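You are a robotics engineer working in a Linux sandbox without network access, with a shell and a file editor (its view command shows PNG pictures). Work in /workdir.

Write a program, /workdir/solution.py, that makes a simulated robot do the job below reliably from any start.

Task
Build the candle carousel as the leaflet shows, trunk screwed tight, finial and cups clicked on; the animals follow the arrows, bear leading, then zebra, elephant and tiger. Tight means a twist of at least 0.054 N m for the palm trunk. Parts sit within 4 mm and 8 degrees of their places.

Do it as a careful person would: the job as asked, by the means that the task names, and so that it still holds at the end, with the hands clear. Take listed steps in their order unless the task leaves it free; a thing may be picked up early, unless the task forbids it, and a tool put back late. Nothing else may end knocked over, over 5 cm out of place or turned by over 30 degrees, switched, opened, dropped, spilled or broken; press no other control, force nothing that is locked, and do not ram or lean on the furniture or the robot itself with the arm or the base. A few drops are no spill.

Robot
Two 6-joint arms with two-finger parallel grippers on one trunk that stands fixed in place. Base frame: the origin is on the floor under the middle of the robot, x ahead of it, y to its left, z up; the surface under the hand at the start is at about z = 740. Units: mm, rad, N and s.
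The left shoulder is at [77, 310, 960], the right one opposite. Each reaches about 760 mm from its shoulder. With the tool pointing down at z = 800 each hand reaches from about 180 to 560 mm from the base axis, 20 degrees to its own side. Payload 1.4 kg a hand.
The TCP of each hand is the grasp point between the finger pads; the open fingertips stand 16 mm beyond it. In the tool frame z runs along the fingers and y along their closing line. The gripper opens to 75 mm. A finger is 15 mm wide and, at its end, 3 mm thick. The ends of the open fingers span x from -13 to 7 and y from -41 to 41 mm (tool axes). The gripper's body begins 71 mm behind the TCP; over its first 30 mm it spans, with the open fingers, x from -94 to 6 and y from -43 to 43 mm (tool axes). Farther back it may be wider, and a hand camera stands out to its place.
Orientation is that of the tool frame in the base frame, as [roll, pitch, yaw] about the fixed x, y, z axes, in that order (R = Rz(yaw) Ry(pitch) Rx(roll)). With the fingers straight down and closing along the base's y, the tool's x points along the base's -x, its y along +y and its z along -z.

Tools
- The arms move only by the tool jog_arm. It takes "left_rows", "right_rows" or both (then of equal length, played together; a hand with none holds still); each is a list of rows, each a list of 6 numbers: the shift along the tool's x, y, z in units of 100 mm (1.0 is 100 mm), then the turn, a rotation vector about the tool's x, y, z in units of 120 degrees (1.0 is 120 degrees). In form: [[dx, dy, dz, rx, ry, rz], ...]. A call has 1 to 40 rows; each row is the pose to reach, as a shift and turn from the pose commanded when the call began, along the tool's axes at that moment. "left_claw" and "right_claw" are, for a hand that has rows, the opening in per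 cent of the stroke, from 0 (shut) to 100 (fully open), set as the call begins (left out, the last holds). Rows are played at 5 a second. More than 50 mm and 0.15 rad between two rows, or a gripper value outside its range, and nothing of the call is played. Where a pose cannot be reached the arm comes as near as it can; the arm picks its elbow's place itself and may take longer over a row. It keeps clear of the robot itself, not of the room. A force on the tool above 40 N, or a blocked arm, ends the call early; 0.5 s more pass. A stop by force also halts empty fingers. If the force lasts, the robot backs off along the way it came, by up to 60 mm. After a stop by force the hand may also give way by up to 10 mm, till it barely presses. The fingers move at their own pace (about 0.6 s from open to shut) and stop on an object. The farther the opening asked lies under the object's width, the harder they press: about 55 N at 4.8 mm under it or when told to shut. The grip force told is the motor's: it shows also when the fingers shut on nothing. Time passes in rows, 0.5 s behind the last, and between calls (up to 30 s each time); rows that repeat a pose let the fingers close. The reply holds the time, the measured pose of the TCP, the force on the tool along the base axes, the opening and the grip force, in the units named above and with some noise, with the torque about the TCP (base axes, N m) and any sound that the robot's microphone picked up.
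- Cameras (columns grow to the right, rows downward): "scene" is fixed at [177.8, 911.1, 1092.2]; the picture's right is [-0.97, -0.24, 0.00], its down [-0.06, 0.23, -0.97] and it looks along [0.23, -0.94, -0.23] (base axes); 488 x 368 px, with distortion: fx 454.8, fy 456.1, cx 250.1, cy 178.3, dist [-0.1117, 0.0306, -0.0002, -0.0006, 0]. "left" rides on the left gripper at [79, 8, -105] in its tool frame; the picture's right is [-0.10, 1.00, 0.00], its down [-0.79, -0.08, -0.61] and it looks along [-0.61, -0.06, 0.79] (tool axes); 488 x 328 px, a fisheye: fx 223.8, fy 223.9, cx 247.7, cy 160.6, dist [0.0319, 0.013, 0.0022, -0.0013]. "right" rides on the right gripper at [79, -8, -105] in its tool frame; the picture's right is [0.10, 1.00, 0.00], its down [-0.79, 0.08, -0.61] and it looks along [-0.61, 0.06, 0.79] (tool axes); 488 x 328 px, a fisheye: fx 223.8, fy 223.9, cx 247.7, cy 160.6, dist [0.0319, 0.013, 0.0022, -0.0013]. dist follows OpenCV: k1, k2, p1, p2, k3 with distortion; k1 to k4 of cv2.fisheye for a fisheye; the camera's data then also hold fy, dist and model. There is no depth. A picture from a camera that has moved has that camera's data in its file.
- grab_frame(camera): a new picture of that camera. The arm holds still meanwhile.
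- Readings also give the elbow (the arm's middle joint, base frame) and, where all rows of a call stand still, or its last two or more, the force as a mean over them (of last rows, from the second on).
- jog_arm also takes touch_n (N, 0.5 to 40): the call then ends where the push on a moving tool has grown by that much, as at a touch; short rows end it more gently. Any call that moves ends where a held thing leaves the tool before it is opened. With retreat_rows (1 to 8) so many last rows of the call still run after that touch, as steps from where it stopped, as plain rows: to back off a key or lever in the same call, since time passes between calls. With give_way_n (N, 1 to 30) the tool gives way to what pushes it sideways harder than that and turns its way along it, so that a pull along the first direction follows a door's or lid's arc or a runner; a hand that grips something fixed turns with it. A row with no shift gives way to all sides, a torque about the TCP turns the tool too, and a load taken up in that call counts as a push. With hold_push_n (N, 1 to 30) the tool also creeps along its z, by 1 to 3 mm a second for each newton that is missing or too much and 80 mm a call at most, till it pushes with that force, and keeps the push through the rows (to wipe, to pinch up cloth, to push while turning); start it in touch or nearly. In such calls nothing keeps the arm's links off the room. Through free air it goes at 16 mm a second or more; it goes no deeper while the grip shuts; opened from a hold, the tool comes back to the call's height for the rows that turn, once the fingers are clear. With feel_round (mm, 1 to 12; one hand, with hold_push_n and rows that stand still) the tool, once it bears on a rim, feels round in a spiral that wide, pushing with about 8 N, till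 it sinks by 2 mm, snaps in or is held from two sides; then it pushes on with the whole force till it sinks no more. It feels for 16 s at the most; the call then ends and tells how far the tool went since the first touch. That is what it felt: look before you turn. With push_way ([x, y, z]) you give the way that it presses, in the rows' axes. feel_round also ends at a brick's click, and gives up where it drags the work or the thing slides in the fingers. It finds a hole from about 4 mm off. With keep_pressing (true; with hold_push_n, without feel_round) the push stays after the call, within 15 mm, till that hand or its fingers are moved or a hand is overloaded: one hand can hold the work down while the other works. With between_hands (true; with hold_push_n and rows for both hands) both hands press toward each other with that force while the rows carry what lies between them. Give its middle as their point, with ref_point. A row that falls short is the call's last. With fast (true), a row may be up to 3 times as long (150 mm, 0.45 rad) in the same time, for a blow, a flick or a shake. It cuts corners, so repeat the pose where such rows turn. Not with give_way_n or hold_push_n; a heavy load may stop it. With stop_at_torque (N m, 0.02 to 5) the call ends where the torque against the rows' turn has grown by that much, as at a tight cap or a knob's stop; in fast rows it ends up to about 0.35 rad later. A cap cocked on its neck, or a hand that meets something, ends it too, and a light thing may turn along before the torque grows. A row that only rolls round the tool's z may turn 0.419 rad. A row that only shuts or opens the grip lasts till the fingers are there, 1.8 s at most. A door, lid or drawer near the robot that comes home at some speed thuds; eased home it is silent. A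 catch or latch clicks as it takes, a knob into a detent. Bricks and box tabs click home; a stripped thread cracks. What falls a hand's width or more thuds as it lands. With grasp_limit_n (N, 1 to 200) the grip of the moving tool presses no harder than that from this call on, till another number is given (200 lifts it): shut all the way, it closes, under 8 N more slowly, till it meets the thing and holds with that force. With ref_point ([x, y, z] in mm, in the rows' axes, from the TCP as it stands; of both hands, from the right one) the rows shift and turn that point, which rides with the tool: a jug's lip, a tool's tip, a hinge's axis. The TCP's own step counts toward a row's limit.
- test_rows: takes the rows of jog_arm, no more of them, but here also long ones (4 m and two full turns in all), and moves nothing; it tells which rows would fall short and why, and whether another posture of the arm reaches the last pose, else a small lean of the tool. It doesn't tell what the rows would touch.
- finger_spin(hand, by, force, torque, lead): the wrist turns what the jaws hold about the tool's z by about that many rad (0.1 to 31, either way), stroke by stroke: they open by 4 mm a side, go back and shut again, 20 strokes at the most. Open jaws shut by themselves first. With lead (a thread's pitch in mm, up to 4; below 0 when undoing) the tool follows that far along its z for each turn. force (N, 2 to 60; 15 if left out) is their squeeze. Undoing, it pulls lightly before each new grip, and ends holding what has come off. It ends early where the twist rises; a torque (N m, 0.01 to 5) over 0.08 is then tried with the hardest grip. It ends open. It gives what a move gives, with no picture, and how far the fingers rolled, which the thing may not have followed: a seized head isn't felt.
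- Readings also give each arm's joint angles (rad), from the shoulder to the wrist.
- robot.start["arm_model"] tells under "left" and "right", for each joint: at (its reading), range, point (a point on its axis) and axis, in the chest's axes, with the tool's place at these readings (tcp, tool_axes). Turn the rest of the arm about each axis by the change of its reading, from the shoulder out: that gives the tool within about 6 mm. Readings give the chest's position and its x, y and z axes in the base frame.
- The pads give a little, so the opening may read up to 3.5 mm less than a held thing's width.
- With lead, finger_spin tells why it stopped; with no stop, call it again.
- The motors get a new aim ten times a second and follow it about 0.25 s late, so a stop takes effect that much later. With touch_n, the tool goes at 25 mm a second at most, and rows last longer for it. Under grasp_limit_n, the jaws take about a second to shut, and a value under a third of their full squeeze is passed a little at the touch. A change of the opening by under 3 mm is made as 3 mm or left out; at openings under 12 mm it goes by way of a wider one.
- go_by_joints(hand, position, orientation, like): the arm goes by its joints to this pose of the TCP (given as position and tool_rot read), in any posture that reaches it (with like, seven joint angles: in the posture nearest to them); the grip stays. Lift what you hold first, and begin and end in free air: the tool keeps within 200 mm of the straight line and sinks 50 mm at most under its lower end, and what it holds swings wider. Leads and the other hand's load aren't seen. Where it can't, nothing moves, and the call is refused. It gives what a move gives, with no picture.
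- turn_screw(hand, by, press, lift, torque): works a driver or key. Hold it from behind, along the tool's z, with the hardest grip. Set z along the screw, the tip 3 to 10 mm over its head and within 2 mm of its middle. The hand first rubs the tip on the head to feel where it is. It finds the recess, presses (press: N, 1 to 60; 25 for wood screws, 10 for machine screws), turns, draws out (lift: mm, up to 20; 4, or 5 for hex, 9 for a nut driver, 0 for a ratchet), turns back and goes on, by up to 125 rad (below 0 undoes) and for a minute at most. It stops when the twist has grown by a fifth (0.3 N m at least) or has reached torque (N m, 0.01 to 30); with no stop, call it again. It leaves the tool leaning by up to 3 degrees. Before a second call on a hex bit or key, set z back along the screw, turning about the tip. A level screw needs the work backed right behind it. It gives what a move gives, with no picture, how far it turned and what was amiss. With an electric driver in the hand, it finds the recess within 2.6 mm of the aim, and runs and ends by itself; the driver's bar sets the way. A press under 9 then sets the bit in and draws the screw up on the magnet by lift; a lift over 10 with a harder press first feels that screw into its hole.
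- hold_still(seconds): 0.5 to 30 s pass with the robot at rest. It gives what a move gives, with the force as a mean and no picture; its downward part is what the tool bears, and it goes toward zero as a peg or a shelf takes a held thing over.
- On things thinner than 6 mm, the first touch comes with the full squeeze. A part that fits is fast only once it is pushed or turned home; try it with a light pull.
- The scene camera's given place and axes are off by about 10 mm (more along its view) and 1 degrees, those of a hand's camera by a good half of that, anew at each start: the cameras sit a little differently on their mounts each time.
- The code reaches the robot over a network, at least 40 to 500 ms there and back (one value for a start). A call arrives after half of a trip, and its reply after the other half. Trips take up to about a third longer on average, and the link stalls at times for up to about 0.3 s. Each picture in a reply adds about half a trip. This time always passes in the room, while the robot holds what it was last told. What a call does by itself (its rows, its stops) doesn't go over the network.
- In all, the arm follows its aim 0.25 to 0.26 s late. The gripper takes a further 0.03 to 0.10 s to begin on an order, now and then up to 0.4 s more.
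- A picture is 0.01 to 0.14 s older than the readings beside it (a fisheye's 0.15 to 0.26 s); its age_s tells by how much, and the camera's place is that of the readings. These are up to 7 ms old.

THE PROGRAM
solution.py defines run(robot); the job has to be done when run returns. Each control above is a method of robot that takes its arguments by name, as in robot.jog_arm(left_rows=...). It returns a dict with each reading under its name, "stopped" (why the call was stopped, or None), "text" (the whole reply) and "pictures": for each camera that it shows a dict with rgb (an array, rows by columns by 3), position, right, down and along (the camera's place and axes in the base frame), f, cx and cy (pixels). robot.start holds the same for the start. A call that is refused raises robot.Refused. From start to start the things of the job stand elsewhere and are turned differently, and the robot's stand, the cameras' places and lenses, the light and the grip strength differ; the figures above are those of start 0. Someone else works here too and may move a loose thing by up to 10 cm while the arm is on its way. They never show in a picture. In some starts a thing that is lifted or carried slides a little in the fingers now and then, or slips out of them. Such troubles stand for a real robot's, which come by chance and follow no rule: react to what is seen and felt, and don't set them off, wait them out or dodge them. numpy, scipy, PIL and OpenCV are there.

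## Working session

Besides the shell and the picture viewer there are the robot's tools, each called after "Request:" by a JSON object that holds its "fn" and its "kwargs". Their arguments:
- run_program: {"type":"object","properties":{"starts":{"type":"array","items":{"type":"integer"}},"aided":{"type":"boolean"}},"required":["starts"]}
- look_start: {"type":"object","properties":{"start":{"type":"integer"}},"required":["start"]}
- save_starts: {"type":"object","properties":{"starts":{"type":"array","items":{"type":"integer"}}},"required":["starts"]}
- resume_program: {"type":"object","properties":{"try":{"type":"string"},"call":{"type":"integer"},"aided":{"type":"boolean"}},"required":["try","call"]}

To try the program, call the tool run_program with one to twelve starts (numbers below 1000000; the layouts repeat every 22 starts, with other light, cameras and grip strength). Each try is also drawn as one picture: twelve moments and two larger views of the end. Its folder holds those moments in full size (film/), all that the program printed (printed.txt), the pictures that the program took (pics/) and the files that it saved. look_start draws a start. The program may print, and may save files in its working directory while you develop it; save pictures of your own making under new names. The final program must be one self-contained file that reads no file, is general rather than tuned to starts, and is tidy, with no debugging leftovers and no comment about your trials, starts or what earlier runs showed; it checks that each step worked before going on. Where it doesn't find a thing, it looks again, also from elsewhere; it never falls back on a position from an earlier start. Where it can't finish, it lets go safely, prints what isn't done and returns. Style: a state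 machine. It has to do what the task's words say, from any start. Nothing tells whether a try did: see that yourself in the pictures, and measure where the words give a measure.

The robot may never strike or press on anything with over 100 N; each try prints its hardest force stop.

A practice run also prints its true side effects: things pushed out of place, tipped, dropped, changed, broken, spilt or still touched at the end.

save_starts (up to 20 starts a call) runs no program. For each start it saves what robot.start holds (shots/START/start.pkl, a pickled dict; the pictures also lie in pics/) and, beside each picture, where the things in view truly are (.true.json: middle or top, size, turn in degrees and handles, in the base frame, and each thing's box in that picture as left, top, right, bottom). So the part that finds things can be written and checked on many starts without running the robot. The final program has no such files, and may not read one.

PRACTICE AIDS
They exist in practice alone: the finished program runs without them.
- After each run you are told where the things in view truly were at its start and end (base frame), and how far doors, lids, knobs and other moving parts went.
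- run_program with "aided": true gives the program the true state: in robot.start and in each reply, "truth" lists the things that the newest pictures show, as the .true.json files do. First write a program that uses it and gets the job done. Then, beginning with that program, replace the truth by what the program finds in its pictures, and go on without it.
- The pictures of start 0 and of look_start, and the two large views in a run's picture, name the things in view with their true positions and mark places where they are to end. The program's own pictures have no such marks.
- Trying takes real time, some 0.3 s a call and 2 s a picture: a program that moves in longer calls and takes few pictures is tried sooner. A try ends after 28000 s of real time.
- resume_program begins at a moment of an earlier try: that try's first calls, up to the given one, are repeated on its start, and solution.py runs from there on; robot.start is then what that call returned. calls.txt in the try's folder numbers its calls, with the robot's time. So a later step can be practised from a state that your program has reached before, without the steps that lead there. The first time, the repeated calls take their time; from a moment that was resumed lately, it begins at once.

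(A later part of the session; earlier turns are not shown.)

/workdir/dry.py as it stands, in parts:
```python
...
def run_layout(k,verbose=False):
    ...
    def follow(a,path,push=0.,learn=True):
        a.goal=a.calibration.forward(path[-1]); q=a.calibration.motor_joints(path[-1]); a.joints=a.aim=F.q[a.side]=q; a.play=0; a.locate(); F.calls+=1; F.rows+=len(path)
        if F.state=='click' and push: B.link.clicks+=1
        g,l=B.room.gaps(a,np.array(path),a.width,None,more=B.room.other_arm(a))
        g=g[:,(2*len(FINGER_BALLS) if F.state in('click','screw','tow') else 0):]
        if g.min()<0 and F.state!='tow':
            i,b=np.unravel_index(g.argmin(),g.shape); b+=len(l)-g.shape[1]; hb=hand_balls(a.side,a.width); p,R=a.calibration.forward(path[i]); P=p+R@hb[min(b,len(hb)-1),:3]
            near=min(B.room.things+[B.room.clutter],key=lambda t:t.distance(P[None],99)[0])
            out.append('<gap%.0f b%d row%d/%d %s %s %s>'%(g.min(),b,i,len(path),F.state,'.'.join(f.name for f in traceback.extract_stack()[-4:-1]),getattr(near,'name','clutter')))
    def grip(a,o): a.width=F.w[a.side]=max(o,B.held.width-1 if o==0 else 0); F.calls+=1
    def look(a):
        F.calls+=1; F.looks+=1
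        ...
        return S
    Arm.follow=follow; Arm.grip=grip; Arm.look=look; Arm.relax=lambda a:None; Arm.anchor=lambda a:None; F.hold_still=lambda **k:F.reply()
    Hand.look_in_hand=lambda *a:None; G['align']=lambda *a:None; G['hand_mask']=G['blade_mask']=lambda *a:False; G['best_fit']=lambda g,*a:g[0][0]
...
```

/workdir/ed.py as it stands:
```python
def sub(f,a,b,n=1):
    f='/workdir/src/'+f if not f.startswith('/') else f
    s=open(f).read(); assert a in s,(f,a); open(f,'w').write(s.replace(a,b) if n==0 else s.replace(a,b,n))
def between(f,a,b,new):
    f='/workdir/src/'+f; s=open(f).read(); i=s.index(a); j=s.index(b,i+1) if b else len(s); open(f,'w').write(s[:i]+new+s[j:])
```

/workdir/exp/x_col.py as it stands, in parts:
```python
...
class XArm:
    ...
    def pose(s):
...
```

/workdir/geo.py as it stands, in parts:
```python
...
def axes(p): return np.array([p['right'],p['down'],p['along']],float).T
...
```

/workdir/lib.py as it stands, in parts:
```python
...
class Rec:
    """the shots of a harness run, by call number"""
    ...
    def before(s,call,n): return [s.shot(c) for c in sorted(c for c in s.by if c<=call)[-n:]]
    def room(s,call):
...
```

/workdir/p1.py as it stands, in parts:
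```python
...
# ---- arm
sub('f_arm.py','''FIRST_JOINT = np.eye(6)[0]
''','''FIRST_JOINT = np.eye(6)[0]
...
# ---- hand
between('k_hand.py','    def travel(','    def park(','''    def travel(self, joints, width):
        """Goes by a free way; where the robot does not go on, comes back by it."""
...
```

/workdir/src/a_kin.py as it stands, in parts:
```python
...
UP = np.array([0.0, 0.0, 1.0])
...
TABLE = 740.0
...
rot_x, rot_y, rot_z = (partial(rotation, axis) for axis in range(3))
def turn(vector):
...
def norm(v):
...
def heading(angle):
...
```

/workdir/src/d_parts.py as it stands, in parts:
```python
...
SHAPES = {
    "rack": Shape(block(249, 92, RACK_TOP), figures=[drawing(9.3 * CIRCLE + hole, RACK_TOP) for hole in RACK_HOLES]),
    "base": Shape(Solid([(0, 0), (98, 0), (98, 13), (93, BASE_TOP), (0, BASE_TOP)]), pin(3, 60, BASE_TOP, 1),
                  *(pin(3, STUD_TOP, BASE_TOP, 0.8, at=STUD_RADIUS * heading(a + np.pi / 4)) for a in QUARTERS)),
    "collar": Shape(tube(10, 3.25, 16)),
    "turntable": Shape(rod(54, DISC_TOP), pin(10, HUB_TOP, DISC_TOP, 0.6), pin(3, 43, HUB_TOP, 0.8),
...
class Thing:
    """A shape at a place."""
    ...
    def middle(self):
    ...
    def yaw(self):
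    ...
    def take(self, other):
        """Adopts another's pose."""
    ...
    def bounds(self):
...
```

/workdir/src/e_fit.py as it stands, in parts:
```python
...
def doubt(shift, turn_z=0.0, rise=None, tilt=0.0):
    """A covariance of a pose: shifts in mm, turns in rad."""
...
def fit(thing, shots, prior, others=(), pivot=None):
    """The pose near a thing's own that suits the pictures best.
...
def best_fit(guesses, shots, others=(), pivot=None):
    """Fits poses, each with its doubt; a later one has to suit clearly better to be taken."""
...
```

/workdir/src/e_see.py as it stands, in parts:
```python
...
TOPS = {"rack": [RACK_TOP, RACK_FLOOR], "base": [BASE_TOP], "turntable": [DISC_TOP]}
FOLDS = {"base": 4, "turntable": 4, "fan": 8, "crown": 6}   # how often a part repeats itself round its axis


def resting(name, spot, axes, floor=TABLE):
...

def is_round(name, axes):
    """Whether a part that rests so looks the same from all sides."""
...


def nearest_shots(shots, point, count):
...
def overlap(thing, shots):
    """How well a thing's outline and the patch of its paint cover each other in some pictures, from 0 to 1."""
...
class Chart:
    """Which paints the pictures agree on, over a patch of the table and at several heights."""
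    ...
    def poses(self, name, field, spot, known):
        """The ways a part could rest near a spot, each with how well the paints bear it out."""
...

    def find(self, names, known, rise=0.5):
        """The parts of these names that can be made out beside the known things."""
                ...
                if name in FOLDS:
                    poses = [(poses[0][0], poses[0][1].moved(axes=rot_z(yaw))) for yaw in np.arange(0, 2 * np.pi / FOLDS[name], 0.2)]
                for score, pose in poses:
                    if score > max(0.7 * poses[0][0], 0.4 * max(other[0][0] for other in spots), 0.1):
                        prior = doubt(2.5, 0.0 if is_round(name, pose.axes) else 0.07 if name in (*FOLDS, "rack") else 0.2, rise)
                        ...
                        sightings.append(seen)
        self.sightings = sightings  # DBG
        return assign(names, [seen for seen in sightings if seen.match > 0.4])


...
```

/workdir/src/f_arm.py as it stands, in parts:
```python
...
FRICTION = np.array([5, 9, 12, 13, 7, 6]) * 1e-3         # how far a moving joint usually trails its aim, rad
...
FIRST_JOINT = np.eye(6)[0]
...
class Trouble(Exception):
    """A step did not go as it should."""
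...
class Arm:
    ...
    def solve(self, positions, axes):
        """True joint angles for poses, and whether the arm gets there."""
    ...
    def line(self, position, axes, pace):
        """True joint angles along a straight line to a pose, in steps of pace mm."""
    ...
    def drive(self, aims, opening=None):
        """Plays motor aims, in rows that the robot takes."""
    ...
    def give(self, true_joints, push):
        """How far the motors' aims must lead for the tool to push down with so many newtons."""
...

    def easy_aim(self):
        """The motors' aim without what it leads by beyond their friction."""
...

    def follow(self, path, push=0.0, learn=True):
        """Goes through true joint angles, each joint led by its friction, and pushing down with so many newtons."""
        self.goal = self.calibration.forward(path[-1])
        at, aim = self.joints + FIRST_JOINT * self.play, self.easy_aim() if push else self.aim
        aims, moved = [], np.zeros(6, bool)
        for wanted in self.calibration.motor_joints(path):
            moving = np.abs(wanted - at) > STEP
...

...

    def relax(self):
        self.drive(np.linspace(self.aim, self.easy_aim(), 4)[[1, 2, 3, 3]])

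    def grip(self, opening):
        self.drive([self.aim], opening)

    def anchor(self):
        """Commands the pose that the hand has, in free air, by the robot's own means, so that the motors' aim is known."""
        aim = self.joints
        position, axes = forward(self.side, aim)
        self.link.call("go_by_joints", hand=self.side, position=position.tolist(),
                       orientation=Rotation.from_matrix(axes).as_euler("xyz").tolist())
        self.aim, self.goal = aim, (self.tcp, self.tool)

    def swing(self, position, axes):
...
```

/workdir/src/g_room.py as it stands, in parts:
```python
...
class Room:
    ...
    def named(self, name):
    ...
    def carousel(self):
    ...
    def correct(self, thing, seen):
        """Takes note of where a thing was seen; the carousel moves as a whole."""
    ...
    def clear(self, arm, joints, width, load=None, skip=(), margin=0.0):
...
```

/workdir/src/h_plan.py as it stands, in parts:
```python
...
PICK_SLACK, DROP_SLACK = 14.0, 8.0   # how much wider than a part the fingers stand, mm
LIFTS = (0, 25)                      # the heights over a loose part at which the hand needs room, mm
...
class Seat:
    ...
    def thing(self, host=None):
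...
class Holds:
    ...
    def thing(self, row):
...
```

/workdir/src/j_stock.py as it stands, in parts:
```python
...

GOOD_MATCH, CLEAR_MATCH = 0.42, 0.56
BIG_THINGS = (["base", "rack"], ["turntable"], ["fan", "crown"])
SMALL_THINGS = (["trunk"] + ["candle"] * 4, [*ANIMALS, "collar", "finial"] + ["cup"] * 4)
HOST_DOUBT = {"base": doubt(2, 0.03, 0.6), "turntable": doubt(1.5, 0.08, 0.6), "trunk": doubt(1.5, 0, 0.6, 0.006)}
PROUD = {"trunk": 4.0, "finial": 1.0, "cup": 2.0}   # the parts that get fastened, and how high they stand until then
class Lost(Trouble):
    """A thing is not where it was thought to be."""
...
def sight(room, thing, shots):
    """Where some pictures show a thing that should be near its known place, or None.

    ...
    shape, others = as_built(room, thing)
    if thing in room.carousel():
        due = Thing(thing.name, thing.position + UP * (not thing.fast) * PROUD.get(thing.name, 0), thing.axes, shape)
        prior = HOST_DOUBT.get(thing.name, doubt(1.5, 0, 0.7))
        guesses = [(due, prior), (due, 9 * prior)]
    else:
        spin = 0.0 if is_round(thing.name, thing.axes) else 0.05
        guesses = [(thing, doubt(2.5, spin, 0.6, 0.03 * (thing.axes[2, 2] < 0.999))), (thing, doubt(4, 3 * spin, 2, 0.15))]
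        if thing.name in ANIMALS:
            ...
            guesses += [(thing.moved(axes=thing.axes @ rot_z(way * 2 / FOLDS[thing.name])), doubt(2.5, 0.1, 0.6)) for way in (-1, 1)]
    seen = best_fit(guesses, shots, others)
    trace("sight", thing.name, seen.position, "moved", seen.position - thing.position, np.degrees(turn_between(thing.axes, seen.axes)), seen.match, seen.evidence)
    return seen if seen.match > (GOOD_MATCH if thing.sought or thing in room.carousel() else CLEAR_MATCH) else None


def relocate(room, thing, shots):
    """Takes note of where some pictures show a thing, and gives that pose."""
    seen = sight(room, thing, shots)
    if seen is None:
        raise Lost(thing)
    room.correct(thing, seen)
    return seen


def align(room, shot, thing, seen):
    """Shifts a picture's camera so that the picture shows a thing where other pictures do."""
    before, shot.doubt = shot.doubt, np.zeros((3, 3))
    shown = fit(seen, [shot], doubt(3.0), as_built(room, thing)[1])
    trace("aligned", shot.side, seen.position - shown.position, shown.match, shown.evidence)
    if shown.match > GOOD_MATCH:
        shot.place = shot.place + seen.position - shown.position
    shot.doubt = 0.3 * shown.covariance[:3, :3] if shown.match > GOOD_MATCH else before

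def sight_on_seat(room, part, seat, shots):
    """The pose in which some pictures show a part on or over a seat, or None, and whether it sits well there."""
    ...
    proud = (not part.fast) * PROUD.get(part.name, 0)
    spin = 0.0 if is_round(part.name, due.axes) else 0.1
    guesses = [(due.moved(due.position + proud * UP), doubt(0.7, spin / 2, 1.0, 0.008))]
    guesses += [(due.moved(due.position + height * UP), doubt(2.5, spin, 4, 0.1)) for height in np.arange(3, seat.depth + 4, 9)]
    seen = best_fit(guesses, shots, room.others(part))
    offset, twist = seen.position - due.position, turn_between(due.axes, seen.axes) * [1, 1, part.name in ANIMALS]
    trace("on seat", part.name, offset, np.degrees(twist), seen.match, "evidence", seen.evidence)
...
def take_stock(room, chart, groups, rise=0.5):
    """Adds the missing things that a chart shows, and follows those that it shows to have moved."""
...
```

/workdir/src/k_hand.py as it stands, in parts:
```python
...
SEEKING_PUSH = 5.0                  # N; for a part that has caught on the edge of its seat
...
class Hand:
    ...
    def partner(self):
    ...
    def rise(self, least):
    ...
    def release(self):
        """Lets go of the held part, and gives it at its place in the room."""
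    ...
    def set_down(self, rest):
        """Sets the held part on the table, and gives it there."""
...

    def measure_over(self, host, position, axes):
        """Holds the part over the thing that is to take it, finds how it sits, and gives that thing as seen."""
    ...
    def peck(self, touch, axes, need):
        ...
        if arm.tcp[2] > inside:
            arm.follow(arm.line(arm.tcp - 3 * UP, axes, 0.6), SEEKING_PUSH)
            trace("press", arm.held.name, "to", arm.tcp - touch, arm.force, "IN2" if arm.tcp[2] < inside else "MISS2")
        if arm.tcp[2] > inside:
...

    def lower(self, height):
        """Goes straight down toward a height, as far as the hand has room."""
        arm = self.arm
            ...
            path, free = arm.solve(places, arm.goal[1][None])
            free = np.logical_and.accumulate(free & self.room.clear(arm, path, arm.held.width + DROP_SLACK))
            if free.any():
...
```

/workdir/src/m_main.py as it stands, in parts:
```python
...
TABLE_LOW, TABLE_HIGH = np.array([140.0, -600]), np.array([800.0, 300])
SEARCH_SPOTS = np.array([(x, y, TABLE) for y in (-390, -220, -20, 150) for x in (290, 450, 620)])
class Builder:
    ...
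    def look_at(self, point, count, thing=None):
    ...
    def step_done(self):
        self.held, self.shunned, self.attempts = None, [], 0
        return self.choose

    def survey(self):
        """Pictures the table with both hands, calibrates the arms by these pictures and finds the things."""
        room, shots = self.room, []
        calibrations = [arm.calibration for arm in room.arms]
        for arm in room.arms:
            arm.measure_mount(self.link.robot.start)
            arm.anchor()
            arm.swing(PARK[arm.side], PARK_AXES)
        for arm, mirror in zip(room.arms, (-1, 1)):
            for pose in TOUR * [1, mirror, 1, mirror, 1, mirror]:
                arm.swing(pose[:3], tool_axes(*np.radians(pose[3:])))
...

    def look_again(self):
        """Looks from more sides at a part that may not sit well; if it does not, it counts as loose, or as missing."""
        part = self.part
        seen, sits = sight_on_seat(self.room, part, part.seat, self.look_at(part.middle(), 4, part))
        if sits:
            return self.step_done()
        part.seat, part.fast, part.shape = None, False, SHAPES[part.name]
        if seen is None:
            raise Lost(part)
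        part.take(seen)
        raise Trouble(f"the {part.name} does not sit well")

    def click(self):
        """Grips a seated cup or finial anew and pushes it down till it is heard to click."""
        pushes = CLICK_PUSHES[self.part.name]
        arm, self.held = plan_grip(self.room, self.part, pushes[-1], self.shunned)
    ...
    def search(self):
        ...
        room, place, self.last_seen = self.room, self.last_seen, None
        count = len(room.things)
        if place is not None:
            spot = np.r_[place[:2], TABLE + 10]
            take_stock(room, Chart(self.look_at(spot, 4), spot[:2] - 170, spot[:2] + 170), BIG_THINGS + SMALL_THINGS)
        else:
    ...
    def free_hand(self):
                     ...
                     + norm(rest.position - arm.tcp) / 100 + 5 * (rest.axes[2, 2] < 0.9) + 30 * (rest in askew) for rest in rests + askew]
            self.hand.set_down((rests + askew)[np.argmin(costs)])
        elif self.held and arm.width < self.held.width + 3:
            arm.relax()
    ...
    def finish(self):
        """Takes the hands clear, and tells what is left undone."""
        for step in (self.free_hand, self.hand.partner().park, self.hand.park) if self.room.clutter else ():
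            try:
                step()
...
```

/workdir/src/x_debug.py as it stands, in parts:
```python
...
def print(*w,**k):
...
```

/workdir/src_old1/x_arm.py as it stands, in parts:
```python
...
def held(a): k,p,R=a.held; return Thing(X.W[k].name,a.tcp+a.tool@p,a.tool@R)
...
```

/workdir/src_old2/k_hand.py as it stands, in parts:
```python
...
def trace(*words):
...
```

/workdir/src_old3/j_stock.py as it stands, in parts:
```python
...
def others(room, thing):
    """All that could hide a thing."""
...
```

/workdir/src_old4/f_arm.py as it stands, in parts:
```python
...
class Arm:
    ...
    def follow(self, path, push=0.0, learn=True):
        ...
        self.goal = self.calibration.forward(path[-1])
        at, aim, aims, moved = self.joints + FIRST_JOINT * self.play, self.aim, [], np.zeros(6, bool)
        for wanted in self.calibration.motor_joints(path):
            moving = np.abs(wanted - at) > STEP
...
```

```bash
cd /workdir; cat > p2.py <<'EOF'
from ed import *
between('f_arm.py','    def easy_aim(self):','    def follow(','')
sub('f_arm.py','''        at, aim = self.joints + FIRST_JOINT * self.play, self.easy_aim() if push else self.aim
        aims, moved = [], np.zeros(6, bool)
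''','''        at, aim, aims, moved = self.joints + FIRST_JOINT * self.play, self.aim, [], np.zeros(6, bool)
''')
between('f_arm.py','    def relax(self):','    def grip(','''    def relax(self):
        """Takes back whatever the motors lead by beyond their friction."""
        easy = np.clip(self.aim, self.joints - 0.7 * FRICTION, self.joints + 0.7 * FRICTION)
        self.drive(np.linspace(self.aim, easy, 4)[[1, 2, 3, 3]])

    def nudge(self, push):
        """Pushes straight down from where the tool is, and stays where that gets it."""
        lower = self.solve(self.tcp - 3 * UP, self.goal[1])[0]
        aim = self.joints + lower - self.true_joints + self.give(lower, push)
        self.drive(np.linspace(self.aim, aim, 3)[[1, 2, 2, 2, 2]])
        self.relax()
        self.goal = self.tcp, self.goal[1]

''')
sub('k_hand.py','''            arm.follow(arm.line(arm.tcp - 3 * UP, axes, 0.6), SEEKING_PUSH)
''','''            arm.nudge(SEEKING_PUSH)
''')
# ---- sights
sub('e_see.py','''def is_round(name, axes):''','''def leanings(thing):
    """Poses in which a wide part has one side up on something and the other where it was."""
    lifted = thing.position + LEAN * thing.shape.box[1, 0] * UP
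    return [thing.moved(lifted, turn(LEAN * heading(way)) @ thing.axes) for way in np.arange(8) * np.pi / 4]


def spun(thing, step):
    """A part that repeats itself round its axis, in all the turns that look different."""
    return [thing.moved(axes=thing.axes @ rot_z(angle)) for angle in np.arange(0, 2 * np.pi / FOLDS[thing.name], step)]


def is_round(name, axes):''')
sub('e_see.py','''FOLDS = {"base": 4, "turntable": 4, "fan": 8, "crown": 6}   # how often a part repeats itself round its axis
''','''FOLDS = {"base": 4, "turntable": 4, "fan": 8, "crown": 6}   # how often a part repeats itself round its axis
LEAN = 0.15                                                 # rad; of a wide part that lies partly on another
''')
between('j_stock.py','''    if thing in room.carousel():
        due = Thing''','''    else:
        spin = 0.0 if is_round''','''    if thing in room.carousel():
        due = Thing(thing.name, thing.position + UP * (not thing.fast) * PROUD.get(thing.name, 0), thing.axes, shape)
        prior = HOST_DOUBT.get(thing.name, doubt(1.5, 0, 0.7))
        guesses = [(due, prior)] + [(due, 9 * prior)] * (thing.name in TOPS)
''')
between('j_stock.py','def relocate(','def align(','''def relocate(room, thing, shots):
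    """Takes note of where some pictures show a thing, and gives that pose.

    Where a small part of the carousel seems to have moved, the base has to bear that out.
    """
    seen = sight(room, thing, shots)
    if thing.seat and thing.name not in TOPS and (seen is None or norm((seen.position - thing.position)[:2]) > 3):
        relocate(room, room.named("base")[0], shots)
        seen = sight(room, thing, shots)
        seen = seen if seen and norm((seen.position - thing.position)[:2]) < 5 else None
    if seen is None:
        raise Lost(thing)
    room.correct(thing, seen)
    return seen


''')
sub('j_stock.py','''    spin = 0.0 if is_round(part.name, due.axes) else 0.1
    guesses = [(due.moved''','''    spin = 0.0 if is_round(part.name, due.axes) else 0.1
    if part.name in ("crown", "fan"):
        fits = [fit(pose, shots, doubt(0.7, spin / 2, 1.0), room.others(part)) for pose in spun(due, 0.2)]
        due.axes = rot_z(max(fits, key=lambda seen: seen.match).yaw())
    guesses = [(due.moved''')
sub('e_see.py','''                    poses = [(poses[0][0], poses[0][1].moved(axes=rot_z(yaw))) for yaw in np.arange(0, 2 * np.pi / FOLDS[name], 0.2)]
''','''                    poses = [(poses[0][0], pose) for pose in spun(poses[0][1], 0.2)]
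''')
EOF
python3 p2.py && ./mk.sh dbg; grep -n "SEATED_SHAPES" -A6 src/d_parts.py | head -30; sed -n '/^class Rec/,$p' lib.py; grep -n "TURNTABLE\|turntable\|!!" runs/053_start90/log.txt | cut -c1-200 | head -50
```

```text
built 2757
200:SEATED_SHAPES = {"crown": Shape(*SHAPES["crown"].solids), "fan": Shape(*SHAPES["fan"].solids, pin(3, 38, 28, 1))}
201-
202-
203-class Thing:
204-    """A shape at a place."""
205-
206-    def __init__(self, name, position, axes=np.eye(3), shape=None):
class Rec:
    """the shots of a harness run, by call number"""
    def __init__(s,run):
        s.dir=glob.glob(f'/workdir/runs/*{run}')[-1] if not run.startswith('0') else f'/workdir/runs/{run}'
        s.dir=sorted(glob.glob(f'/workdir/runs/*_start{run}'))[-1] if run.isdigit() else s.dir
        s.d,c=pickle.load(open(s.dir+'/shots2.pkl','rb')); s.cal={}; s.lens={}
        for side in SIDES:
            s.cal[side]=Calibration(side); vars(s.cal[side]).update(c[side])
            if os.path.basename(s.dir)<'049': s.cal[side].values[6:9]=s.cal[side].values[6:9]@MOUNT[side][1]
            j=json.load(open((sorted(glob.glob(f'{s.dir}/pics/*_{side}.json')))[0])); j['rgb']=np.zeros((328,488,3)); s.lens[side]=Lens(j)
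        s.by={x['call']:x for x in s.d}
    def shot(s,call):
        x=s.by[call]; sh=Shot(np.load(f'{s.dir}/s{call:03d}.npy'),s.lens[x['side']],s.cal[x['side']],x['joints'],x['width']); sh.call=call; sh.truth=x['truth']; sh.tag=x['tag']
        sh.things=[Thing(*t) for t in x['things']]; sh.held=None
        if x['held']: sh.held=Thing(x['held']['name'],x['held']['position'],x['held']['axes'])
        return sh
    def before(s,call,n): return [s.shot(c) for c in sorted(c for c in s.by if c<=call)[-n:]]
    def room(s,call):
        k=max(int(os.path.basename(f)[1:-4]) for f in glob.glob(s.dir+'/m*.pkl') if int(os.path.basename(f)[1:-4])<=call)
        class L: pass
        arms=[Arm(L,side) for side in SIDES]; room=Room(arms); restore(room,pickle.load(open(f'{s.dir}/m{k}.pkl','rb'))); return room
def label(im,t):
    im=np.ascontiguousarray(im); cv2.putText(im,str(t),(4,14),0,.5,(0,0,0),3); cv2.putText(im,str(t),(4,14),0,.5,(255,255,255),1); return im
4:  62 found turntable [ 584.7 -380.9  741.1] [-0.  0.  1.] 0.83 0.95
40:105 t199 cpu37 PLAN turntable
41:  105 plan turntable [ 586.  -381.7  740.2] 1.40 start 0.99 right 0/25 [10.6  0.  29.7] -> [ 524.5 -204.   773.9]
42:105 t199 cpu42 PICK turntable
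43:  112 sight turntable [ 585.7 -381.6  740.5] moved [-0.4  0.1  0.3] [-0. -0. -0.] 0.78 693.03
44:  118 gripped turntable [-1.9 -0.4 -1.1] 18.70 [ 0.3 -0.4  0.6] |T [586.0, -382.0, 762.0] 0 [ 585.7 -381.6  762. ] -10/24
46:120 t224 cpu42 INSERT turntable
48:!! 121 insert: stopped in row 5 (right hand): the held thing left the tool; the commanded pose is now the measured one
49:121 t227 cpu42 RECOVER turntable
50:!! 122 the turntable has slipped out of the fingers
54:  207 found turntable [ 577.4 -333.5  740.4] [ 0. -0.  1.] 0.40 0.76
71:207 t419 cpu51 PLAN turntable
72:  207 plan turntable [ 577.4 -333.5  740.4] 1.73 start 1.15 right 0/50 [19.2  0.  23.1] -> [ 524.5 -204.   773.9]
73:209 t434 cpu55 PICK turntable
74:  216 sight turntable [ 576.3 -332.4  744.9] moved [-1.1  1.1  4.5] [ 5.1  5.5 -1.8] 0.37 581.67
75:!! 216 pick: the turntable is not where it was
76:216 t443 cpu55 RECOVER turntable
80:  276 found turntable [ 577.8 -329.8  740.5] [ 0. -0.  1.] 0.43 0.77
97:276 t566 cpu63 PLAN turntable
98:  276 plan turntable [ 577.8 -329.8  740.5] 1.73 start 1.15 right 0/50 [19.2  0.  23.1] -> [ 524.5 -204.   773.9]
99:278 t580 cpu67 PICK turntable
100:  285 sight turntable [ 576.9 -329.8  739.9] moved [-0.9 -0.  -0.6] [ 0.  -0.  -0.6] 0.30 495.03
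101:!! 285 pick: the turntable is not where it was
102:285 t589 cpu67 RECOVER turntable
106:  369 found turntable [ 578.3 -325.   740.1] [ 0. -0.  1.] 0.41 0.78
123:369 t780 cpu77 PLAN turntable
124:  369 plan turntable [ 578.3 -325.   740.1] 1.73 start 1.15 right 0/50 [19.2  0.  23.1] -> [ 524.5 -204.   773.9]
125:371 t795 cpu80 PICK turntable
126:  378 sight turntable [ 579.3 -328.2  740.8] moved [ 1.  -3.1  0.7] [-0. -0.  1.] 0.29 503.76
127:!! 378 pick: the turntable is not where it was
128:378 t804 cpu81 RECOVER turntable
130:  388 found turntable [ 580.  -323.   740.1] [-0. -0.  1.] 0.40 0.74
131:388 t822 cpu82 PLAN turntable
132:  388 plan turntable [ 580.  -323.   740.1] 1.73 start 1.15 right 0/50 [19.2  0.  23.1] -> [ 524.5 -204.   773.9]
133:388 t822 cpu85 PICK turntable
134:  395 sight turntable [ 580.3 -323.   740. ] moved [ 0.3 -0.  -0.2] [ 0.  -0.   1.9] 0.27 489.53
135:!! 395 pick: the turntable is not where it was
136:395 t835 cpu86 RECOVER turntable
158:  531 found turntable [ 581.9 -319.1  740.2] [ 0. -0.  1.] 0.40 0.74
175:531 t1139 cpu101 PLAN turntable
176:  531 plan turntable [ 581.9 -319.1  740.2] 1.73 start 1.15 right 0/50 [19.2  0.  23.1] -> [ 524.5 -204.   773.9]
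177:533 t1149 cpu101 PICK turntable
178:  540 sight turntable [ 580.4 -320.6  739.8] moved [-1.6 -1.5 -0.5] [0.  0.  3.9] 0.31 469.73
179:!! 540 pick: the turntable is not where it was
180:540 t1158 cpu102 RECOVER turntable
184:  624 found turntable [ 581.  -317.3  740.3] [ 0. -0.  1.] 0.42 0.76
201:624 t1347 cpu110 PLAN turntable
202:  624 plan turntable [ 581.  -317.3  740.3] 1.73 start 1.15 right 0/50 [19.2  0.  23.1] -> [ 524.5 -204.   773.9]
203:626 t1358 cpu110 PICK turntable
204:  633 sight turntable [ 584.8 -319.2  741. ] moved [ 3.9 -1.9  0.7] [-0.  0.  2.] 0.29 519.32
```

```bash
cd /workdir; cat > q1.py <<'EOF'
from lib import *
import time
R=Rec('053_start90')
for call,n in((207,24),(216,3),(388,4),(395,3)):
    room=R.room(call); S=R.before(call,n); T=[t for t in S[-1].truth if 'turntable' in t['name']]
    print(call,[(t['centre'],t['tilt'],t['yaw']) for t in T])
    others=[t for t in room.things if t.name!='turntable']
    p=[577.4,-333.5,740] if call<300 else [580,-323,740]
    up=Thing('turntable',p); S=nearest_shots(S,up.middle(),6); t0=time.time()
    F=[fit(pose,S,doubt(4,0.15,2,0.05),others) for turned in spun(up,0.4) for pose in leanings(turned)]
    F.sort(key=lambda f:-f.match)
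    for f in F[:5]: print('  ',f.middle(),np.degrees(np.arccos(f.axes[2,2])).round(1),np.degrees(f.yaw()).round(),round(f.match,2),round(overlap(f,S),2))
    print('  time',time.time()-t0)
EOF
python3 q1.py
```

```text
207 [([577.0, -335.0, 771.0], 10, 118.0)]
   [ 577.43 -334.59  770.62] 9.7 27.0 0.76 0.86
   [ 577.45 -334.63  770.59] 9.7 27.0 0.76 0.86
   [ 577.37 -334.54  770.6 ] 9.7 28.0 0.75 0.86
   [ 577.36 -334.56  770.58] 9.7 27.0 0.75 0.85
   [ 577.45 -334.57  770.49] 9.8 28.0 0.75 0.85
  time 4.275148630142212
216 [([577.0, -335.0, 771.0], 10, 118.0)]
   [ 576.   -334.45  770.32] 10.3 28.0 0.72 0.88
   [ 575.85 -334.48  770.42] 10.3 28.0 0.72 0.88
   [ 575.38 -334.47  771.07] 9.6 29.0 0.62 0.89
   [ 575.47 -334.49  770.85] 10.2 14.0 0.57 0.89
   [ 575.5  -334.48  770.79] 10.2 47.0 0.55 0.89
  time 2.1964776515960693
388 [([580.0, -325.0, 772.0], 11, 120.0)]
   [ 579.46 -324.4   771.86] 11.2 30.0 0.79 0.89
   [ 579.37 -324.41  771.91] 11.1 30.0 0.78 0.89
   [ 579.41 -324.41  771.84] 11.1 30.0 0.78 0.89
   [ 579.45 -324.4   771.8 ] 11.1 30.0 0.78 0.89
   [ 579.46 -324.38  771.8 ] 11.1 30.0 0.78 0.89
  time 2.8123812675476074
395 [([580.0, -325.0, 772.0], 11, 120.0)]
   [ 579.06 -324.55  771.43] 11.2 30.0 0.71 0.84
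   [ 578.93 -324.57  771.61] 11.2 30.0 0.71 0.84
   [ 578.82 -324.59  771.68] 11.2 30.0 0.71 0.84
   [ 579.02 -324.55  771.55] 11.2 30.0 0.71 0.84
   [ 578.69 -324.55  771.92] 11.1 3.0 0.54 0.85
  time 1.9642276763916016
```

```bash
cd /workdir; cat > p3.py <<'EOF'
from ed import *
between('e_see.py','def leanings(thing):','def spun(','')
sub('e_see.py','''def is_round(name, axes):''','''def or_leaning(seen, shots, others):
    """A fit as it is or, if it is a poor one of a wide part, a better one with a side of the part up on something."""
    if seen.name not in WIDE_PARTS or seen.match > CLEAR_MATCH:
        return seen
    lifted = seen.moved(np.r_[seen.position[:2], TABLE + LEAN * seen.shape.box[1, 0]], np.eye(3))
    poses = [pose.moved(axes=turn(LEAN * heading(way)) @ pose.axes) for pose in spun(lifted, 0.4) for way in np.arange(8) * np.pi / 4]
    leaning = max((fit(pose, shots, doubt(4, 0.15, 2, 0.05), others) for pose in poses), key=lambda other: other.match)
    return leaning if leaning.match > max(seen.match + 0.1, CLEAR_MATCH) else seen


def is_round(name, axes):''')
sub('e_see.py','''LEAN = 0.15                                                 # rad; of a wide part that lies partly on another
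''','''WIDE_PARTS, LEAN = ("turntable", "fan", "crown"), 0.15      # these may lie partly on another, leaning by about so many rad
GOOD_MATCH, CLEAR_MATCH = 0.42, 0.56
''')
sub('j_stock.py','GOOD_MATCH, CLEAR_MATCH = 0.42, 0.56\n','')
between('e_see.py','''                for score, pose in poses:
                    if score >''','''        self.sightings = sightings''','''                likely = max(0.7 * poses[0][0], 0.4 * max(other[0][0] for other in spots), 0.1)
                here = [self.sighting(pose, known, rise) for score, pose in poses if score > likely]
                sightings += here
                if here and name in WIDE_PARTS and max(seen.score for seen in here) > 0.5:
                    best = max(here, key=lambda seen: seen.match)
                    sightings.append(self.rated(or_leaning(best, nearest_shots(self.shots, best.middle(), 6), known), best.floor))
''')
sub('e_see.py','''    def find(self, names, known, rise=0.5):''','''    def rated(self, seen, floor):
        """Notes on a fit how well it suits the paints, how likely it is in all, and what it rests on."""
        seen.floor, seen.score = floor, overlap(seen, nearest_shots(self.shots, seen.middle(), 6))
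        seen.merit = seen.match + seen.score - 0.1 * (seen.axes[2, 2] < 0.98 and seen.name != "finial")
        return seen

    def sighting(self, pose, known, rise):
        spin = 0.0 if is_round(pose.name, pose.axes) else 0.07 if pose.name in (*FOLDS, "rack") else 0.2
        seen = fit(pose, nearest_shots(self.shots, pose.middle(), 6), doubt(2.5, spin, rise), known)
        return self.rated(seen, pose.bounds()[0][2] + 1)

    def find(self, names, known, rise=0.5):''')
sub('e_see.py','[seen for seen in sightings if seen.match > 0.4]','[seen for seen in sightings if seen.match > 0.4]')
sub('j_stock.py','''    seen = best_fit(guesses, shots, others)
    trace("sight"''','''    seen = best_fit(guesses, shots, others)
    seen = seen if thing.seat else or_leaning(seen, shots, others)
    trace("sight"''')
# ---- state machine
sub('m_main.py','''        self.held, self.shunned, self.attempts = None, [], 0
        return self.choose
''','''        self.held, self.shunned, self.attempts = None, [], 0
        for arm in self.room.arms:
            arm.caution = 0.0
        return self.choose

    def chart(self, place=None, span=170):
        """Pictures the table about a place, or all of it."""
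        if place is None:
            shots = [shot for spot in SEARCH_SPOTS for shot in self.look_at(spot, 2 + self.attempts % 2)]
            return Chart(shots, TABLE_LOW, TABLE_HIGH)
        spot = np.r_[place[:2], TABLE + 10]
        return Chart(self.look_at(spot, 4), spot[:2] - span, spot[:2] + span)
''')
between('m_main.py','    def look_again(self):','    def click(self):','''    def look_again(self):
        """Looks from more sides at a part that may not sit well; if it is seen amiss or elsewhere, it counts as loose."""
        room, part = self.room, self.part
        seen, sits = sight_on_seat(room, part, part.seat, self.look_at(part.middle(), 4, part))
        for place in (part.position, None):
            seen = seen or next(iter(self.chart(place, 220).find([part.name], room.others(part))), None)
        if seen is None:
            print(f"the {part.name} is hard to make out on its seat, but it lies nowhere else")
        if sits or seen is None:
            return self.step_done()
        part.seat, part.fast, part.sought, part.shape = None, False, True, SHAPES[part.name]
        part.take(seen)
        raise Trouble(f"the {part.name} does not sit well")

''')
between('m_main.py','''        count = len(room.things)
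        if place is not None:''','''        return self.choose

    def find_carousel''','''        count = len(room.things)
        take_stock(room, self.chart(place), BIG_THINGS + SMALL_THINGS)
        self.attempts += 3 * (place is None and len(room.things) == count)
''')
sub('m_main.py','''            self.hand.set_down((rests + askew)[np.argmin(costs)])
''','''            self.hand.set_down((rests + askew)[np.argmin(costs + np.random.default_rng().uniform(0, self.attempts, len(costs)))])
''')
sub('m_main.py','''        for step in (self.free_hand, self.hand.partner().park, self.hand.park) if self.room.clutter else ():
''','''        steps = (self.free_hand, self.free_hand, self.hand.let_go, self.hand.partner().park, self.hand.park)
        for step in steps if self.room.clutter else ():
''')
sub('k_hand.py','''    def measure_over(''','''    def let_go(self):
        """Lowers whatever is still held as far as there is room, and opens."""
        arm = self.arm
        if arm.held:
            with suppress(Trouble):
                self.lower(TABLE, arm.held)
            self.release()
            self.rise(LIFTS[-1])

    def measure_over(''')
sub('k_hand.py','''    def lower(self, height):
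        """Goes straight down toward a height, as far as the hand has room."""''','''    def lower(self, height, load=None):
        """Goes straight down toward a height, as far as the hand and some load have room."""''')
sub('k_hand.py','self.room.clear(arm, path, arm.held.width + DROP_SLACK))','self.room.clear(arm, path, arm.held.width + DROP_SLACK, load))')
EOF
python3 p3.py && ./mk.sh dbg; sed -i 's/Arm.relax=lambda a:None;/Arm.relax=lambda a:None; Arm.nudge=lambda a,p:None;/' dry.py; sed -i 's/        g=g\[:,(2\*len(FINGER_BALLS)/        g=g[:,:-1]; l=l[:-1]; g=g[:,(2*len(FINGER_BALLS)/' dry.py; nproc; (timeout 560 python3 dry.py 1 4 8 11 12 13 > d1.txt 2>&1 & timeout 560 python3 dry.py 15 16 17 18 19 20 > d2.txt 2>&1; wait); cat d1.txt d2.txt | cut -c1-900
```

```text
built 2787
2
L1 35s c784 r2610 p260 colR2/3 FETCH:tigR7(w45 h10) turR1/2 beaR1/8 zebR1/1 eleL1/2 tigR2/4 truL0/1 croR2/4 fanR2/3 finL4/6 [r2] cupL5/6 (-40/55) [r4] cupR2/3 (39/55) [r4] [r2] TOW[-38 -32] 1.0 FETCH:cupL11(w30 h10) cupR2/5 (-91/-40) [r4] cupL3/10 (-91/60) [r5] canL1/1 (-41/60) canR0/1 (28/60) canL1/4 (-81/65) canR1/5 (78/65) ***the carousel is built*** | watch n38 [[279, 280, 349], [6, 17, 26], [17, 33, 80]] search n16 max0s
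L4 51s c816 r2692 p269 colR2/3 turR1/2 beaR1/7 zebR1/1 eleR0/2 tigR1/3 truL0/1 croR2/4 fanR2/3 FETCH:finR4(w27 h3) finL2/12r finR1/1 [r2] cupL2/3 (-38/54) [r4] cupR2/3 (41/54) [r4] [r2] TOW[-68 -57] 1.0 cupL2/14r cupR2/6 (128/-35) [r5] FETCH:cupL4(w21 h3) cupR3/6 (-101/-40) [r4] canL0/1 (-51/54) canR0/1 (28/59) canL1/4 (-81/64) canR1/5 (78/64) ***the carousel is built*** | watch n40 [[220, 280, 350], [5, 16, 20], [15, 32, 78]] search n23 max2s
L8 57s c786 r2763 p258 colR2/3 turR1/1 beaR2/17 zebR2/4 FETCH:eleL5(w15 h5) eleL0/7r eleR0/1 tigR0/1 truL0/0 croL2/4 fanR2/3 finR2/3 [r1] cupL2/3 (-49/55) [r3] cupR3/5 (50/54) [r3] cupL2/6 (80/-39) [r4] cupL3/16r cupR2/4 (-79/-40) [r4] canL1/1 (-49/55) canR0/1 (40/54) canL1/2 (-99/65) canR1/2 (-69/-19) ***the carousel is built*** | watch n39 [[209, 280, 349], [11, 18, 31], [21, 36, 80]] search n33 max1s
L11 94s c69 r196 p24 colR2/3 turR1/1 ***plan: no hand can get at the bear*** ***not done: bear, zebra, elephant, tiger, trunk, crown, fan, finial, cup, cup, cup, cup, candle, candle, candle, candle*** | watch n4 [[280, 280, 280], [9, 16, 18], [19, 32, 52]] search n1 max0s
L12 46s c698 r2460 p236 colR1/3 turR1/1 beaR1/14 zebR4/6 eleL1/3 tigR1/2 truR0/0 croR2/3 fanR2/3 finL2/4 [r1] cupL2/3 (-41/54) [r4] cupR5/7 (18/60) [r3] cupR3/8 (88/60) [r4] cupR3/7 (128/-19) [r4] canL1/1 (-41/54) canR0/1 (38/55) canR1/3 (-91/-24) canL2/3 (-91/64) ***the carousel is built*** | watch n36 [[220, 280, 350], [6, 16, 26], [19, 29, 81]] search n29 max2s
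L13 50s c763 r2623 p256 colR2/3 turR1/1 beaR0/14 zebR0/1 FETCH:eleR6(w42 h9) eleR1/2 tigR0/1 truR0/0 croR2/3 fanR2/3 finL4/16r finL2/3 [r1] cupL2/3 (-40/55) [r3] cupR2/6 (39/49) [r3] cupL2/13r cupR2/5 (119/-30) [r4] cupR4/8 (-90/-25) [r4] canL0/1 (-50/55) canR1/1 (29/59) canR1/2 (-90/-24) canR1/3 (119/-45) ***the carousel is built*** | watch n39 [[267, 280, 350], [6, 16, 20], [16, 37, 74]] search n23 max2s
L15 43s c714 r2510 p240 colR2/3 turR1/1 beaR3/8 zebR0/1 eleR1/1 tigR1/2 truL0/0 croL2/4 fanR2/3 finR4/6 [r1] cupR2/4 (39/54) [r3] cupL2/3 (-50/54) [r3] cupL2/6 (-110/54) [r4] cupR3/8 (89/59) [r4] canL1/1 (-50/54) canR0/1 (39/54) canL1/3 (-100/64) canR1/2 (-80/-20) ***the carousel is built*** | watch n36 [[195, 280, 350], [6, 16, 28], [20, 32, 75]] search n29 max1s
L16 43s c801 r2684 p264 colR1/3 FETCH:finR5(w30 h4) turR1/2 beaL4/27 zebR1/2 eleL0/8r eleR1/2 tigL1/9r tigR0/1 truL0/1 croR2/4 fanR2/3 finL2/4 [r2] cupL2/3 (-50/55) [r4] cupR2/3 (39/55) [r4] [r2] TOW[-38 -32] 1.0 cupR3/6 (-91/-40) [r5] cupR2/6 (138/-34) [r5] canL1/1 (-41/60) canR0/1 (28/60) canL1/3 (-91/65) canR1/5 (78/65) ***the carousel is built*** | watch n39 [[220, 280, 349], [6, 17, 27], [17, 35, 79]] search n19 max1s
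L17 41s c796 r2605 p263 colR2/4 turR1/2 beaR1/8 zebR1/2 eleR1/2 tigR1/2 truL0/1 croR2/4 fanR2/3 FETCH:finL4(w27 h4) finL2/4 [r2] cupL2/3 (-36/55) [r4] cupL2/11r cupR2/3 (43/54) [r4] [r2] TOW[-77 -91] 1.0 cupR3/6 (124/-35) [r5] cupL1/13r cupR2/6 (-95/-40) [r4] canL1/1 (-45/60) canR0/1 (34/59) canL1/3 (-85/65) canR1/6 (84/64) ***the carousel is built*** | watch n39 [[220, 279, 349], [6, 16, 21], [17, 35, 75]] search n18 max1s
L18 51s c734 r2536 p247 colR2/3 turR1/1 beaR0/7 zebR0/1 eleR3/4 tigR0/1 truL0/1 croR2/4 fanR2/3 FETCH:finL6(w30 h8) finL3/4 [r1] cupL2/3 (-48/54) [r3] cupR2/4 (41/54) [r3] cupR3/5 (121/-35) [r4] cupR7/12 (91/60) [r3] canL0/1 (-48/54) canR0/2 (41/55) canL1/3 (-98/64) canR1/5 (91/59) ***the carousel is built*** | watch n37 [[220, 280, 350], [6, 16, 22], [18, 33, 83]] search n29 max1s
L19 44s c769 r2515 p258 colR2/3 turR1/2 beaR0/7 zebR0/2 eleR1/1 tigR2/3 truL0/1 croR2/4 fanR2/3 FETCH:finL3(w30 h4) finL2/4 [r2] cupR2/4 (27/54) [r4] cupL2/4 (-42/54) [r4] [r2] TOW[-60 -34] 1.0 cupR3/7 (86/60) [r4] cupL2/15r cupR2/7 (126/-34) [r6] canR0/1 (26/55) canL0/1 (-43/59) canR1/3 (86/65) canL3/6 (-83/69) ***the carousel is built*** | watch n38 [[219, 279, 350], [5, 16, 21], [18, 29, 79]] search n22 max1s
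L20 47s c802 r2484 p267 colR2/3 turR1/2 beaR0/16 zebR0/1 eleL0/8r eleR1/1 tigL2/3 truR0/1 croR2/4 fanR2/3 FETCH:finL3(w30 h4) finR2/4 [r2] cupL2/3 (-40/54) [r4] cupR2/3 (39/55) [r4] [r2] TOW[-75 -27] 1.0 cupR3/6 (-100/-39) [r4] cupL2/14r cupR2/6 (129/-34) [r5] canR0/1 (19/60) canL0/1 (-40/59) canR1/4 (79/65) canL3/5 (-90/69) ***the carousel is built*** | watch n39 [[279, 280, 350], [6, 16, 21], [16, 30, 63]] search n15 max1s
```

```bash
cd /workdir; cat i6.py | head -30; grep -n "plan\|fetch\|!!\|CALL\|gripped" runs/053_start99/log.txt | cut -c1-230 | head -50
```

```text
from lib import *
def yp(R): return '%d/%d'%(np.degrees(bearing(np.cross(R[:,1],UP))),np.degrees(np.arctan2(-R[2,0],-R[2,2])))
def world(k):
    K,V=pickle.load(open(f'/workdir/runs/{RUNS[k]}/found.pkl','rb')); arms=[Arm(None,s) for s in SIDES]; room=Room(arms)
    for a,v,y in zip(arms,V,(-320,380)):
        a.calibration.values=v; a.joints=a.aim=inverse(a.side,np.array([280.,y,1000]),tool_axes(0,.26))[0]; a.width=75; a.locate(); a.goal=a.tcp,a.tool
        a.tcp=a.tcp+[0,0,500]
    for d in K: t=Thing(d['name'],d['position']); vars(t).update(d); room.things.append(t)
    C=Clutter.__new__(Clutter); C.heights,C.front=pickle.load(open(f'runs/{RUNS[k]}/clutter.pkl','rb'))
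    zs=np.arange(C.CORNER[2],C.END[2],C.CELL); C.field=np.float32(ndimage.distance_transform_edt(zs-TABLE>C.heights[...,None])-0.5)*C.CELL; room.clutter=[C]
    return room
def built(room,B):
    p=B.position; o=[B]+[t for t in room.things if t.name in('rack','candle')]
    o+=[Thing('turntable',p+[0,0,34]),Thing('trunk',p+[0,0,68]),Thing('crown',p+[0,0,138]),Thing('fan',p+[0,0,160]),Thing('finial',p+[0,0,189])]
    o+=[Thing(n,p+36*heading(a)+[0,0,38],rot_z(a+np.pi/2)) for n,a in zip(ANIMALS,QUARTERS)]
    return o
if __name__=='__main__':
  H={n:Holds.of(n) for n in('cup','candle')}
  for k in range(22):
    room=world(k); B=[t for t in room.things if t.name=='base'][0]; room.things=built(room,B); out=[]
    for n,z,push in(('cup',18,32),('candle',32,0)):
      for a in (QUARTERS+np.pi/4)[[0,3]]:
        seat=Seat(n,B,78*heading(a-wrap(B.yaw(),np.pi/2)*0+(wrap(B.yaw(),np.pi/2)-B.yaw()))+[0,0,z]); s=''
        for arm in room.arms:
            c,p,t=H[n].rate(room,arm,seat.thing(),DROP_SLACK,seat.lifts(),push=push); c=c+H[n].costs/2; i=c.argmin()
            if np.isfinite(c[i]): s+='%s%.1f %s '%(arm.side[0],c[i],yp(t[i]))
        out.append('%-30s'%s)
    print('L%-2d'%k,'%d,%d'%tuple(B.position[:2]),'|'.join(out))
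23:  64 plan collar [ 253.8 -140.8  740. ] 2.69 start 1.73 right 0/5 [ 2.3  0.  20. ] -> [ 382.  -165.7  758. ]
26:  77 gripped collar [-1.9 -1.5 -1.1] 17.60 [-0.1  0.1  0. ] |T [254.0, -140.0, 748.0] 0 [ 254.7 -139.4  747.2] 50/4
41:  106 plan turntable [ 487.1 -353.   740.1] 1.20 start 0.81 right 0/10 [ 4.3  0.  31.6] -> [ 382.9 -164.9  774. ]
44:  116 gripped turntable [-0.4  0.2  0.7] 18.80 [-1.   0.  -1.2] |T [488.0, -350.0, 762.0] 0 [ 487.9 -352.3  761.6] -2/9
59:  143 plan bear [ 226.  -221.3  740. ] 20.66 start 1.17 right 180/-14 [-6.2  0.  26.2] -> [ 349.1 -151.2  778. ]
62:  152 gripped bear [-0.5 -0.   0.6] 11.20 [-0.4  0.3 -0.6] |T [226.0, -218.0, 758.0] 0 [ 227.3 -221.2  758.6] -79/-15
76:  177 plan zebra [207.9 101.1 740.3] 3.22 start 2.55 right 180/-10 [-4.2  0.  30.6] -> [ 395.  -132.1  778. ]
79:  187 gripped zebra [-0.2 -0.1 -0.2] 11.20 [ 0.9 -0.1 -0.7] |T [208.0, 103.0, 763.0] 0 [210.1 101.8 763.9] -23/-9
93:  215 fetch elephant [505.2 138.7 740.3] 3.25 start 2.24 left width 15.00 hold 1.79 -> [255. -60. 740.]
96:  230 gripped elephant [-1.5 -0.4  1.9] 11.20 [-0.1 -0.3  0.1] |T [508.0, 139.0, 761.0] 1 [506.  139.4 761. ] 1/6
102:  244 plan elephant [255.5 -60.7 740. ] 1.78 start 1.02 right 0/-10 [-4.2  0.  26.6] -> [ 416.1 -179.5  778. ]
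105:  258 gripped elephant [ 0.1 -0.4 -0.5] 11.50 [-0.1  0.1 -0.2] |T [256.0, -62.0, 761.0] 0 [256.2 -60.3 760.7] -49/-9
119:  287 plan tiger [197.8 -58.3 740.2] 6.03 start 4.34 right 0/45 [18.5  0.  28. ] -> [ 367.5 -199.4  778. ]
122:  294 CALL jog_arm None None ["right hand out of reach, approached as far as the arm can: row 2 (row 2: the arm would meet the robot's body; short by 10.0 mm and 0.0 rad)"]
123:!! 294 pick: the right hand fell short
126:  295 plan tiger [198.2 -59.7 740.4] 8.54 start 1.01 left 180/-10 [-4.2  0.  26.6] -> ('rest', array([240., -60., 740.]))
129:  305 gripped tiger [0.3 0.6 0.4] 11.20 [-0.9  0.   0.3] |T [199.0, -57.0, 758.0] 0 [198.4 -57.5 758.4] -41/-10
132:  310 CALL jog_arm None None ["right hand out of reach, approached as far as the arm can: row 30 (row 30: the arm would meet the robot's body; short by 14.0 mm and 0.052 rad)"]
133:  311 CALL jog_arm None None ["right hand out of reach, approached as far as the arm can: row 2 (row 2: the arm would meet the robot's body; short by 10.0 mm and 0.0 rad)"]
134:  312 CALL jog_arm None None ['right hand out of reach, approached as far as the arm can: row 2 (row 2: the arm would meet the other arm; short by 18.0 mm and 0.035 rad)']
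135:  313 CALL jog_arm None None ['right hand out of reach, approached as far as the arm can: row 1 (row 1: the arm would meet the other arm; short by 6.0 mm and 0.0 rad)']
136:!! 313 set_down: the right hand fell short
138:  315 CALL jog_arm None None ['right hand out of reach, approached as far as the arm can: row 1 (row 1: the arm would meet the other arm; short by 9.0 mm and 0.052 rad)']
139:  316 CALL jog_arm None None ['right hand out of reach, approached as far as the arm can: row 1 (row 1: the arm would meet the other arm; short by 8.0 mm and 0.0 rad)']
140:!! 316 recover: the right hand fell short
142:  318 CALL jog_arm None None ['right hand out of reach, approached as far as the arm can: row 1 (row 1: the arm would meet the other arm; short by 21.0 mm and 0.017 rad)']
143:  319 CALL jog_arm None None ['right hand out of reach, approached as far as the arm can: row 1 (row 1: the arm would meet the other arm; short by 9.0 mm and 0.0 rad)']
144:!! 319 recover: the right hand fell short
146:  321 CALL jog_arm None None ["right hand out of reach, approached as far as the arm can: row 2 (row 2: the arm would meet the robot's body; short by 19.0 mm and 0.087 rad)"]
147:  322 CALL jog_arm None None ["right hand out of reach, approached as far as the arm can: row 1 (row 1: the arm would meet the robot's body; short by 6.0 mm and 0.0 rad)"]
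148:!! 322 recover: the right hand fell short
150:  324 CALL jog_arm None None ['right hand out of reach, approached as far as the arm can: row 1 (row 1: the arm would meet the other arm; short by 13.0 mm and 0.017 rad)']
151:  325 CALL jog_arm None None ['right hand out of reach, approached as far as the arm can: row 1 (row 1: the arm would meet the other arm; short by 7.0 mm and 0.0 rad)']
152:!! 325 recover: the right hand fell short
154:  327 CALL jog_arm None None ['right hand out of reach, approached as far as the arm can: row 1 (row 1: the arm would meet the other arm; short by 21.0 mm and 0.035 rad)']
155:  328 CALL jog_arm None None ['right hand out of reach, approached as far as the arm can: row 1 (row 1: the arm would meet the other arm; short by 8.0 mm and 0.0 rad)']
156:!! 328 recover: the right hand fell short
158:  330 CALL jog_arm None None ['right hand out of reach, approached as far as the arm can: row 1 (row 1: the arm would meet the other arm; short by 20.0 mm and 0.035 rad)']
159:  331 CALL jog_arm None None ['right hand out of reach, approached as far as the arm can: row 1 (row 1: the arm would meet the other arm; short by 8.0 mm and 0.0 rad)']
160:!! 331 recover: the right hand fell short
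162:  333 CALL jog_arm None None ['right hand out of reach, approached as far as the arm can: row 1 (row 1: the arm would meet the other arm; short by 42.0 mm and 0.105 rad)']
163:  334 CALL jog_arm None None ['right hand out of reach, approached as far as the arm can: row 1 (row 1: the arm would meet the other arm; short by 8.0 mm and 0.0 rad)']
164:!! 334 recover: the right hand fell short
166:  336 CALL jog_arm None None ['right hand out of reach, approached as far as the arm can: row 1 (row 1: the arm would meet the other arm; short by 17.0 mm and 0.07 rad)']
167:  337 CALL jog_arm None None ['right hand out of reach, approached as far as the arm can: row 1 (row 1: the arm would meet the other arm; short by 8.0 mm and 0.0 rad)']
168:!! 337 recover: the right hand fell short
170:  339 CALL jog_arm None None ['right hand out of reach, approached as far as the arm can: row 1 (row 1: the arm would meet the other arm; short by 43.0 mm and 0.122 rad)']
171:  340 CALL jog_arm None None ['right hand out of reach, approached as far as the arm can: row 1 (row 1: the arm would meet the other arm; short by 8.0 mm and 0.0 rad)']
172:!! 340 recover: the right hand fell short
174:  342 CALL jog_arm None None ["right hand out of reach, approached as far as the arm can: row 2 (row 2: the arm would meet the robot's body; short by 6.0 mm and 0.087 rad)"]
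```

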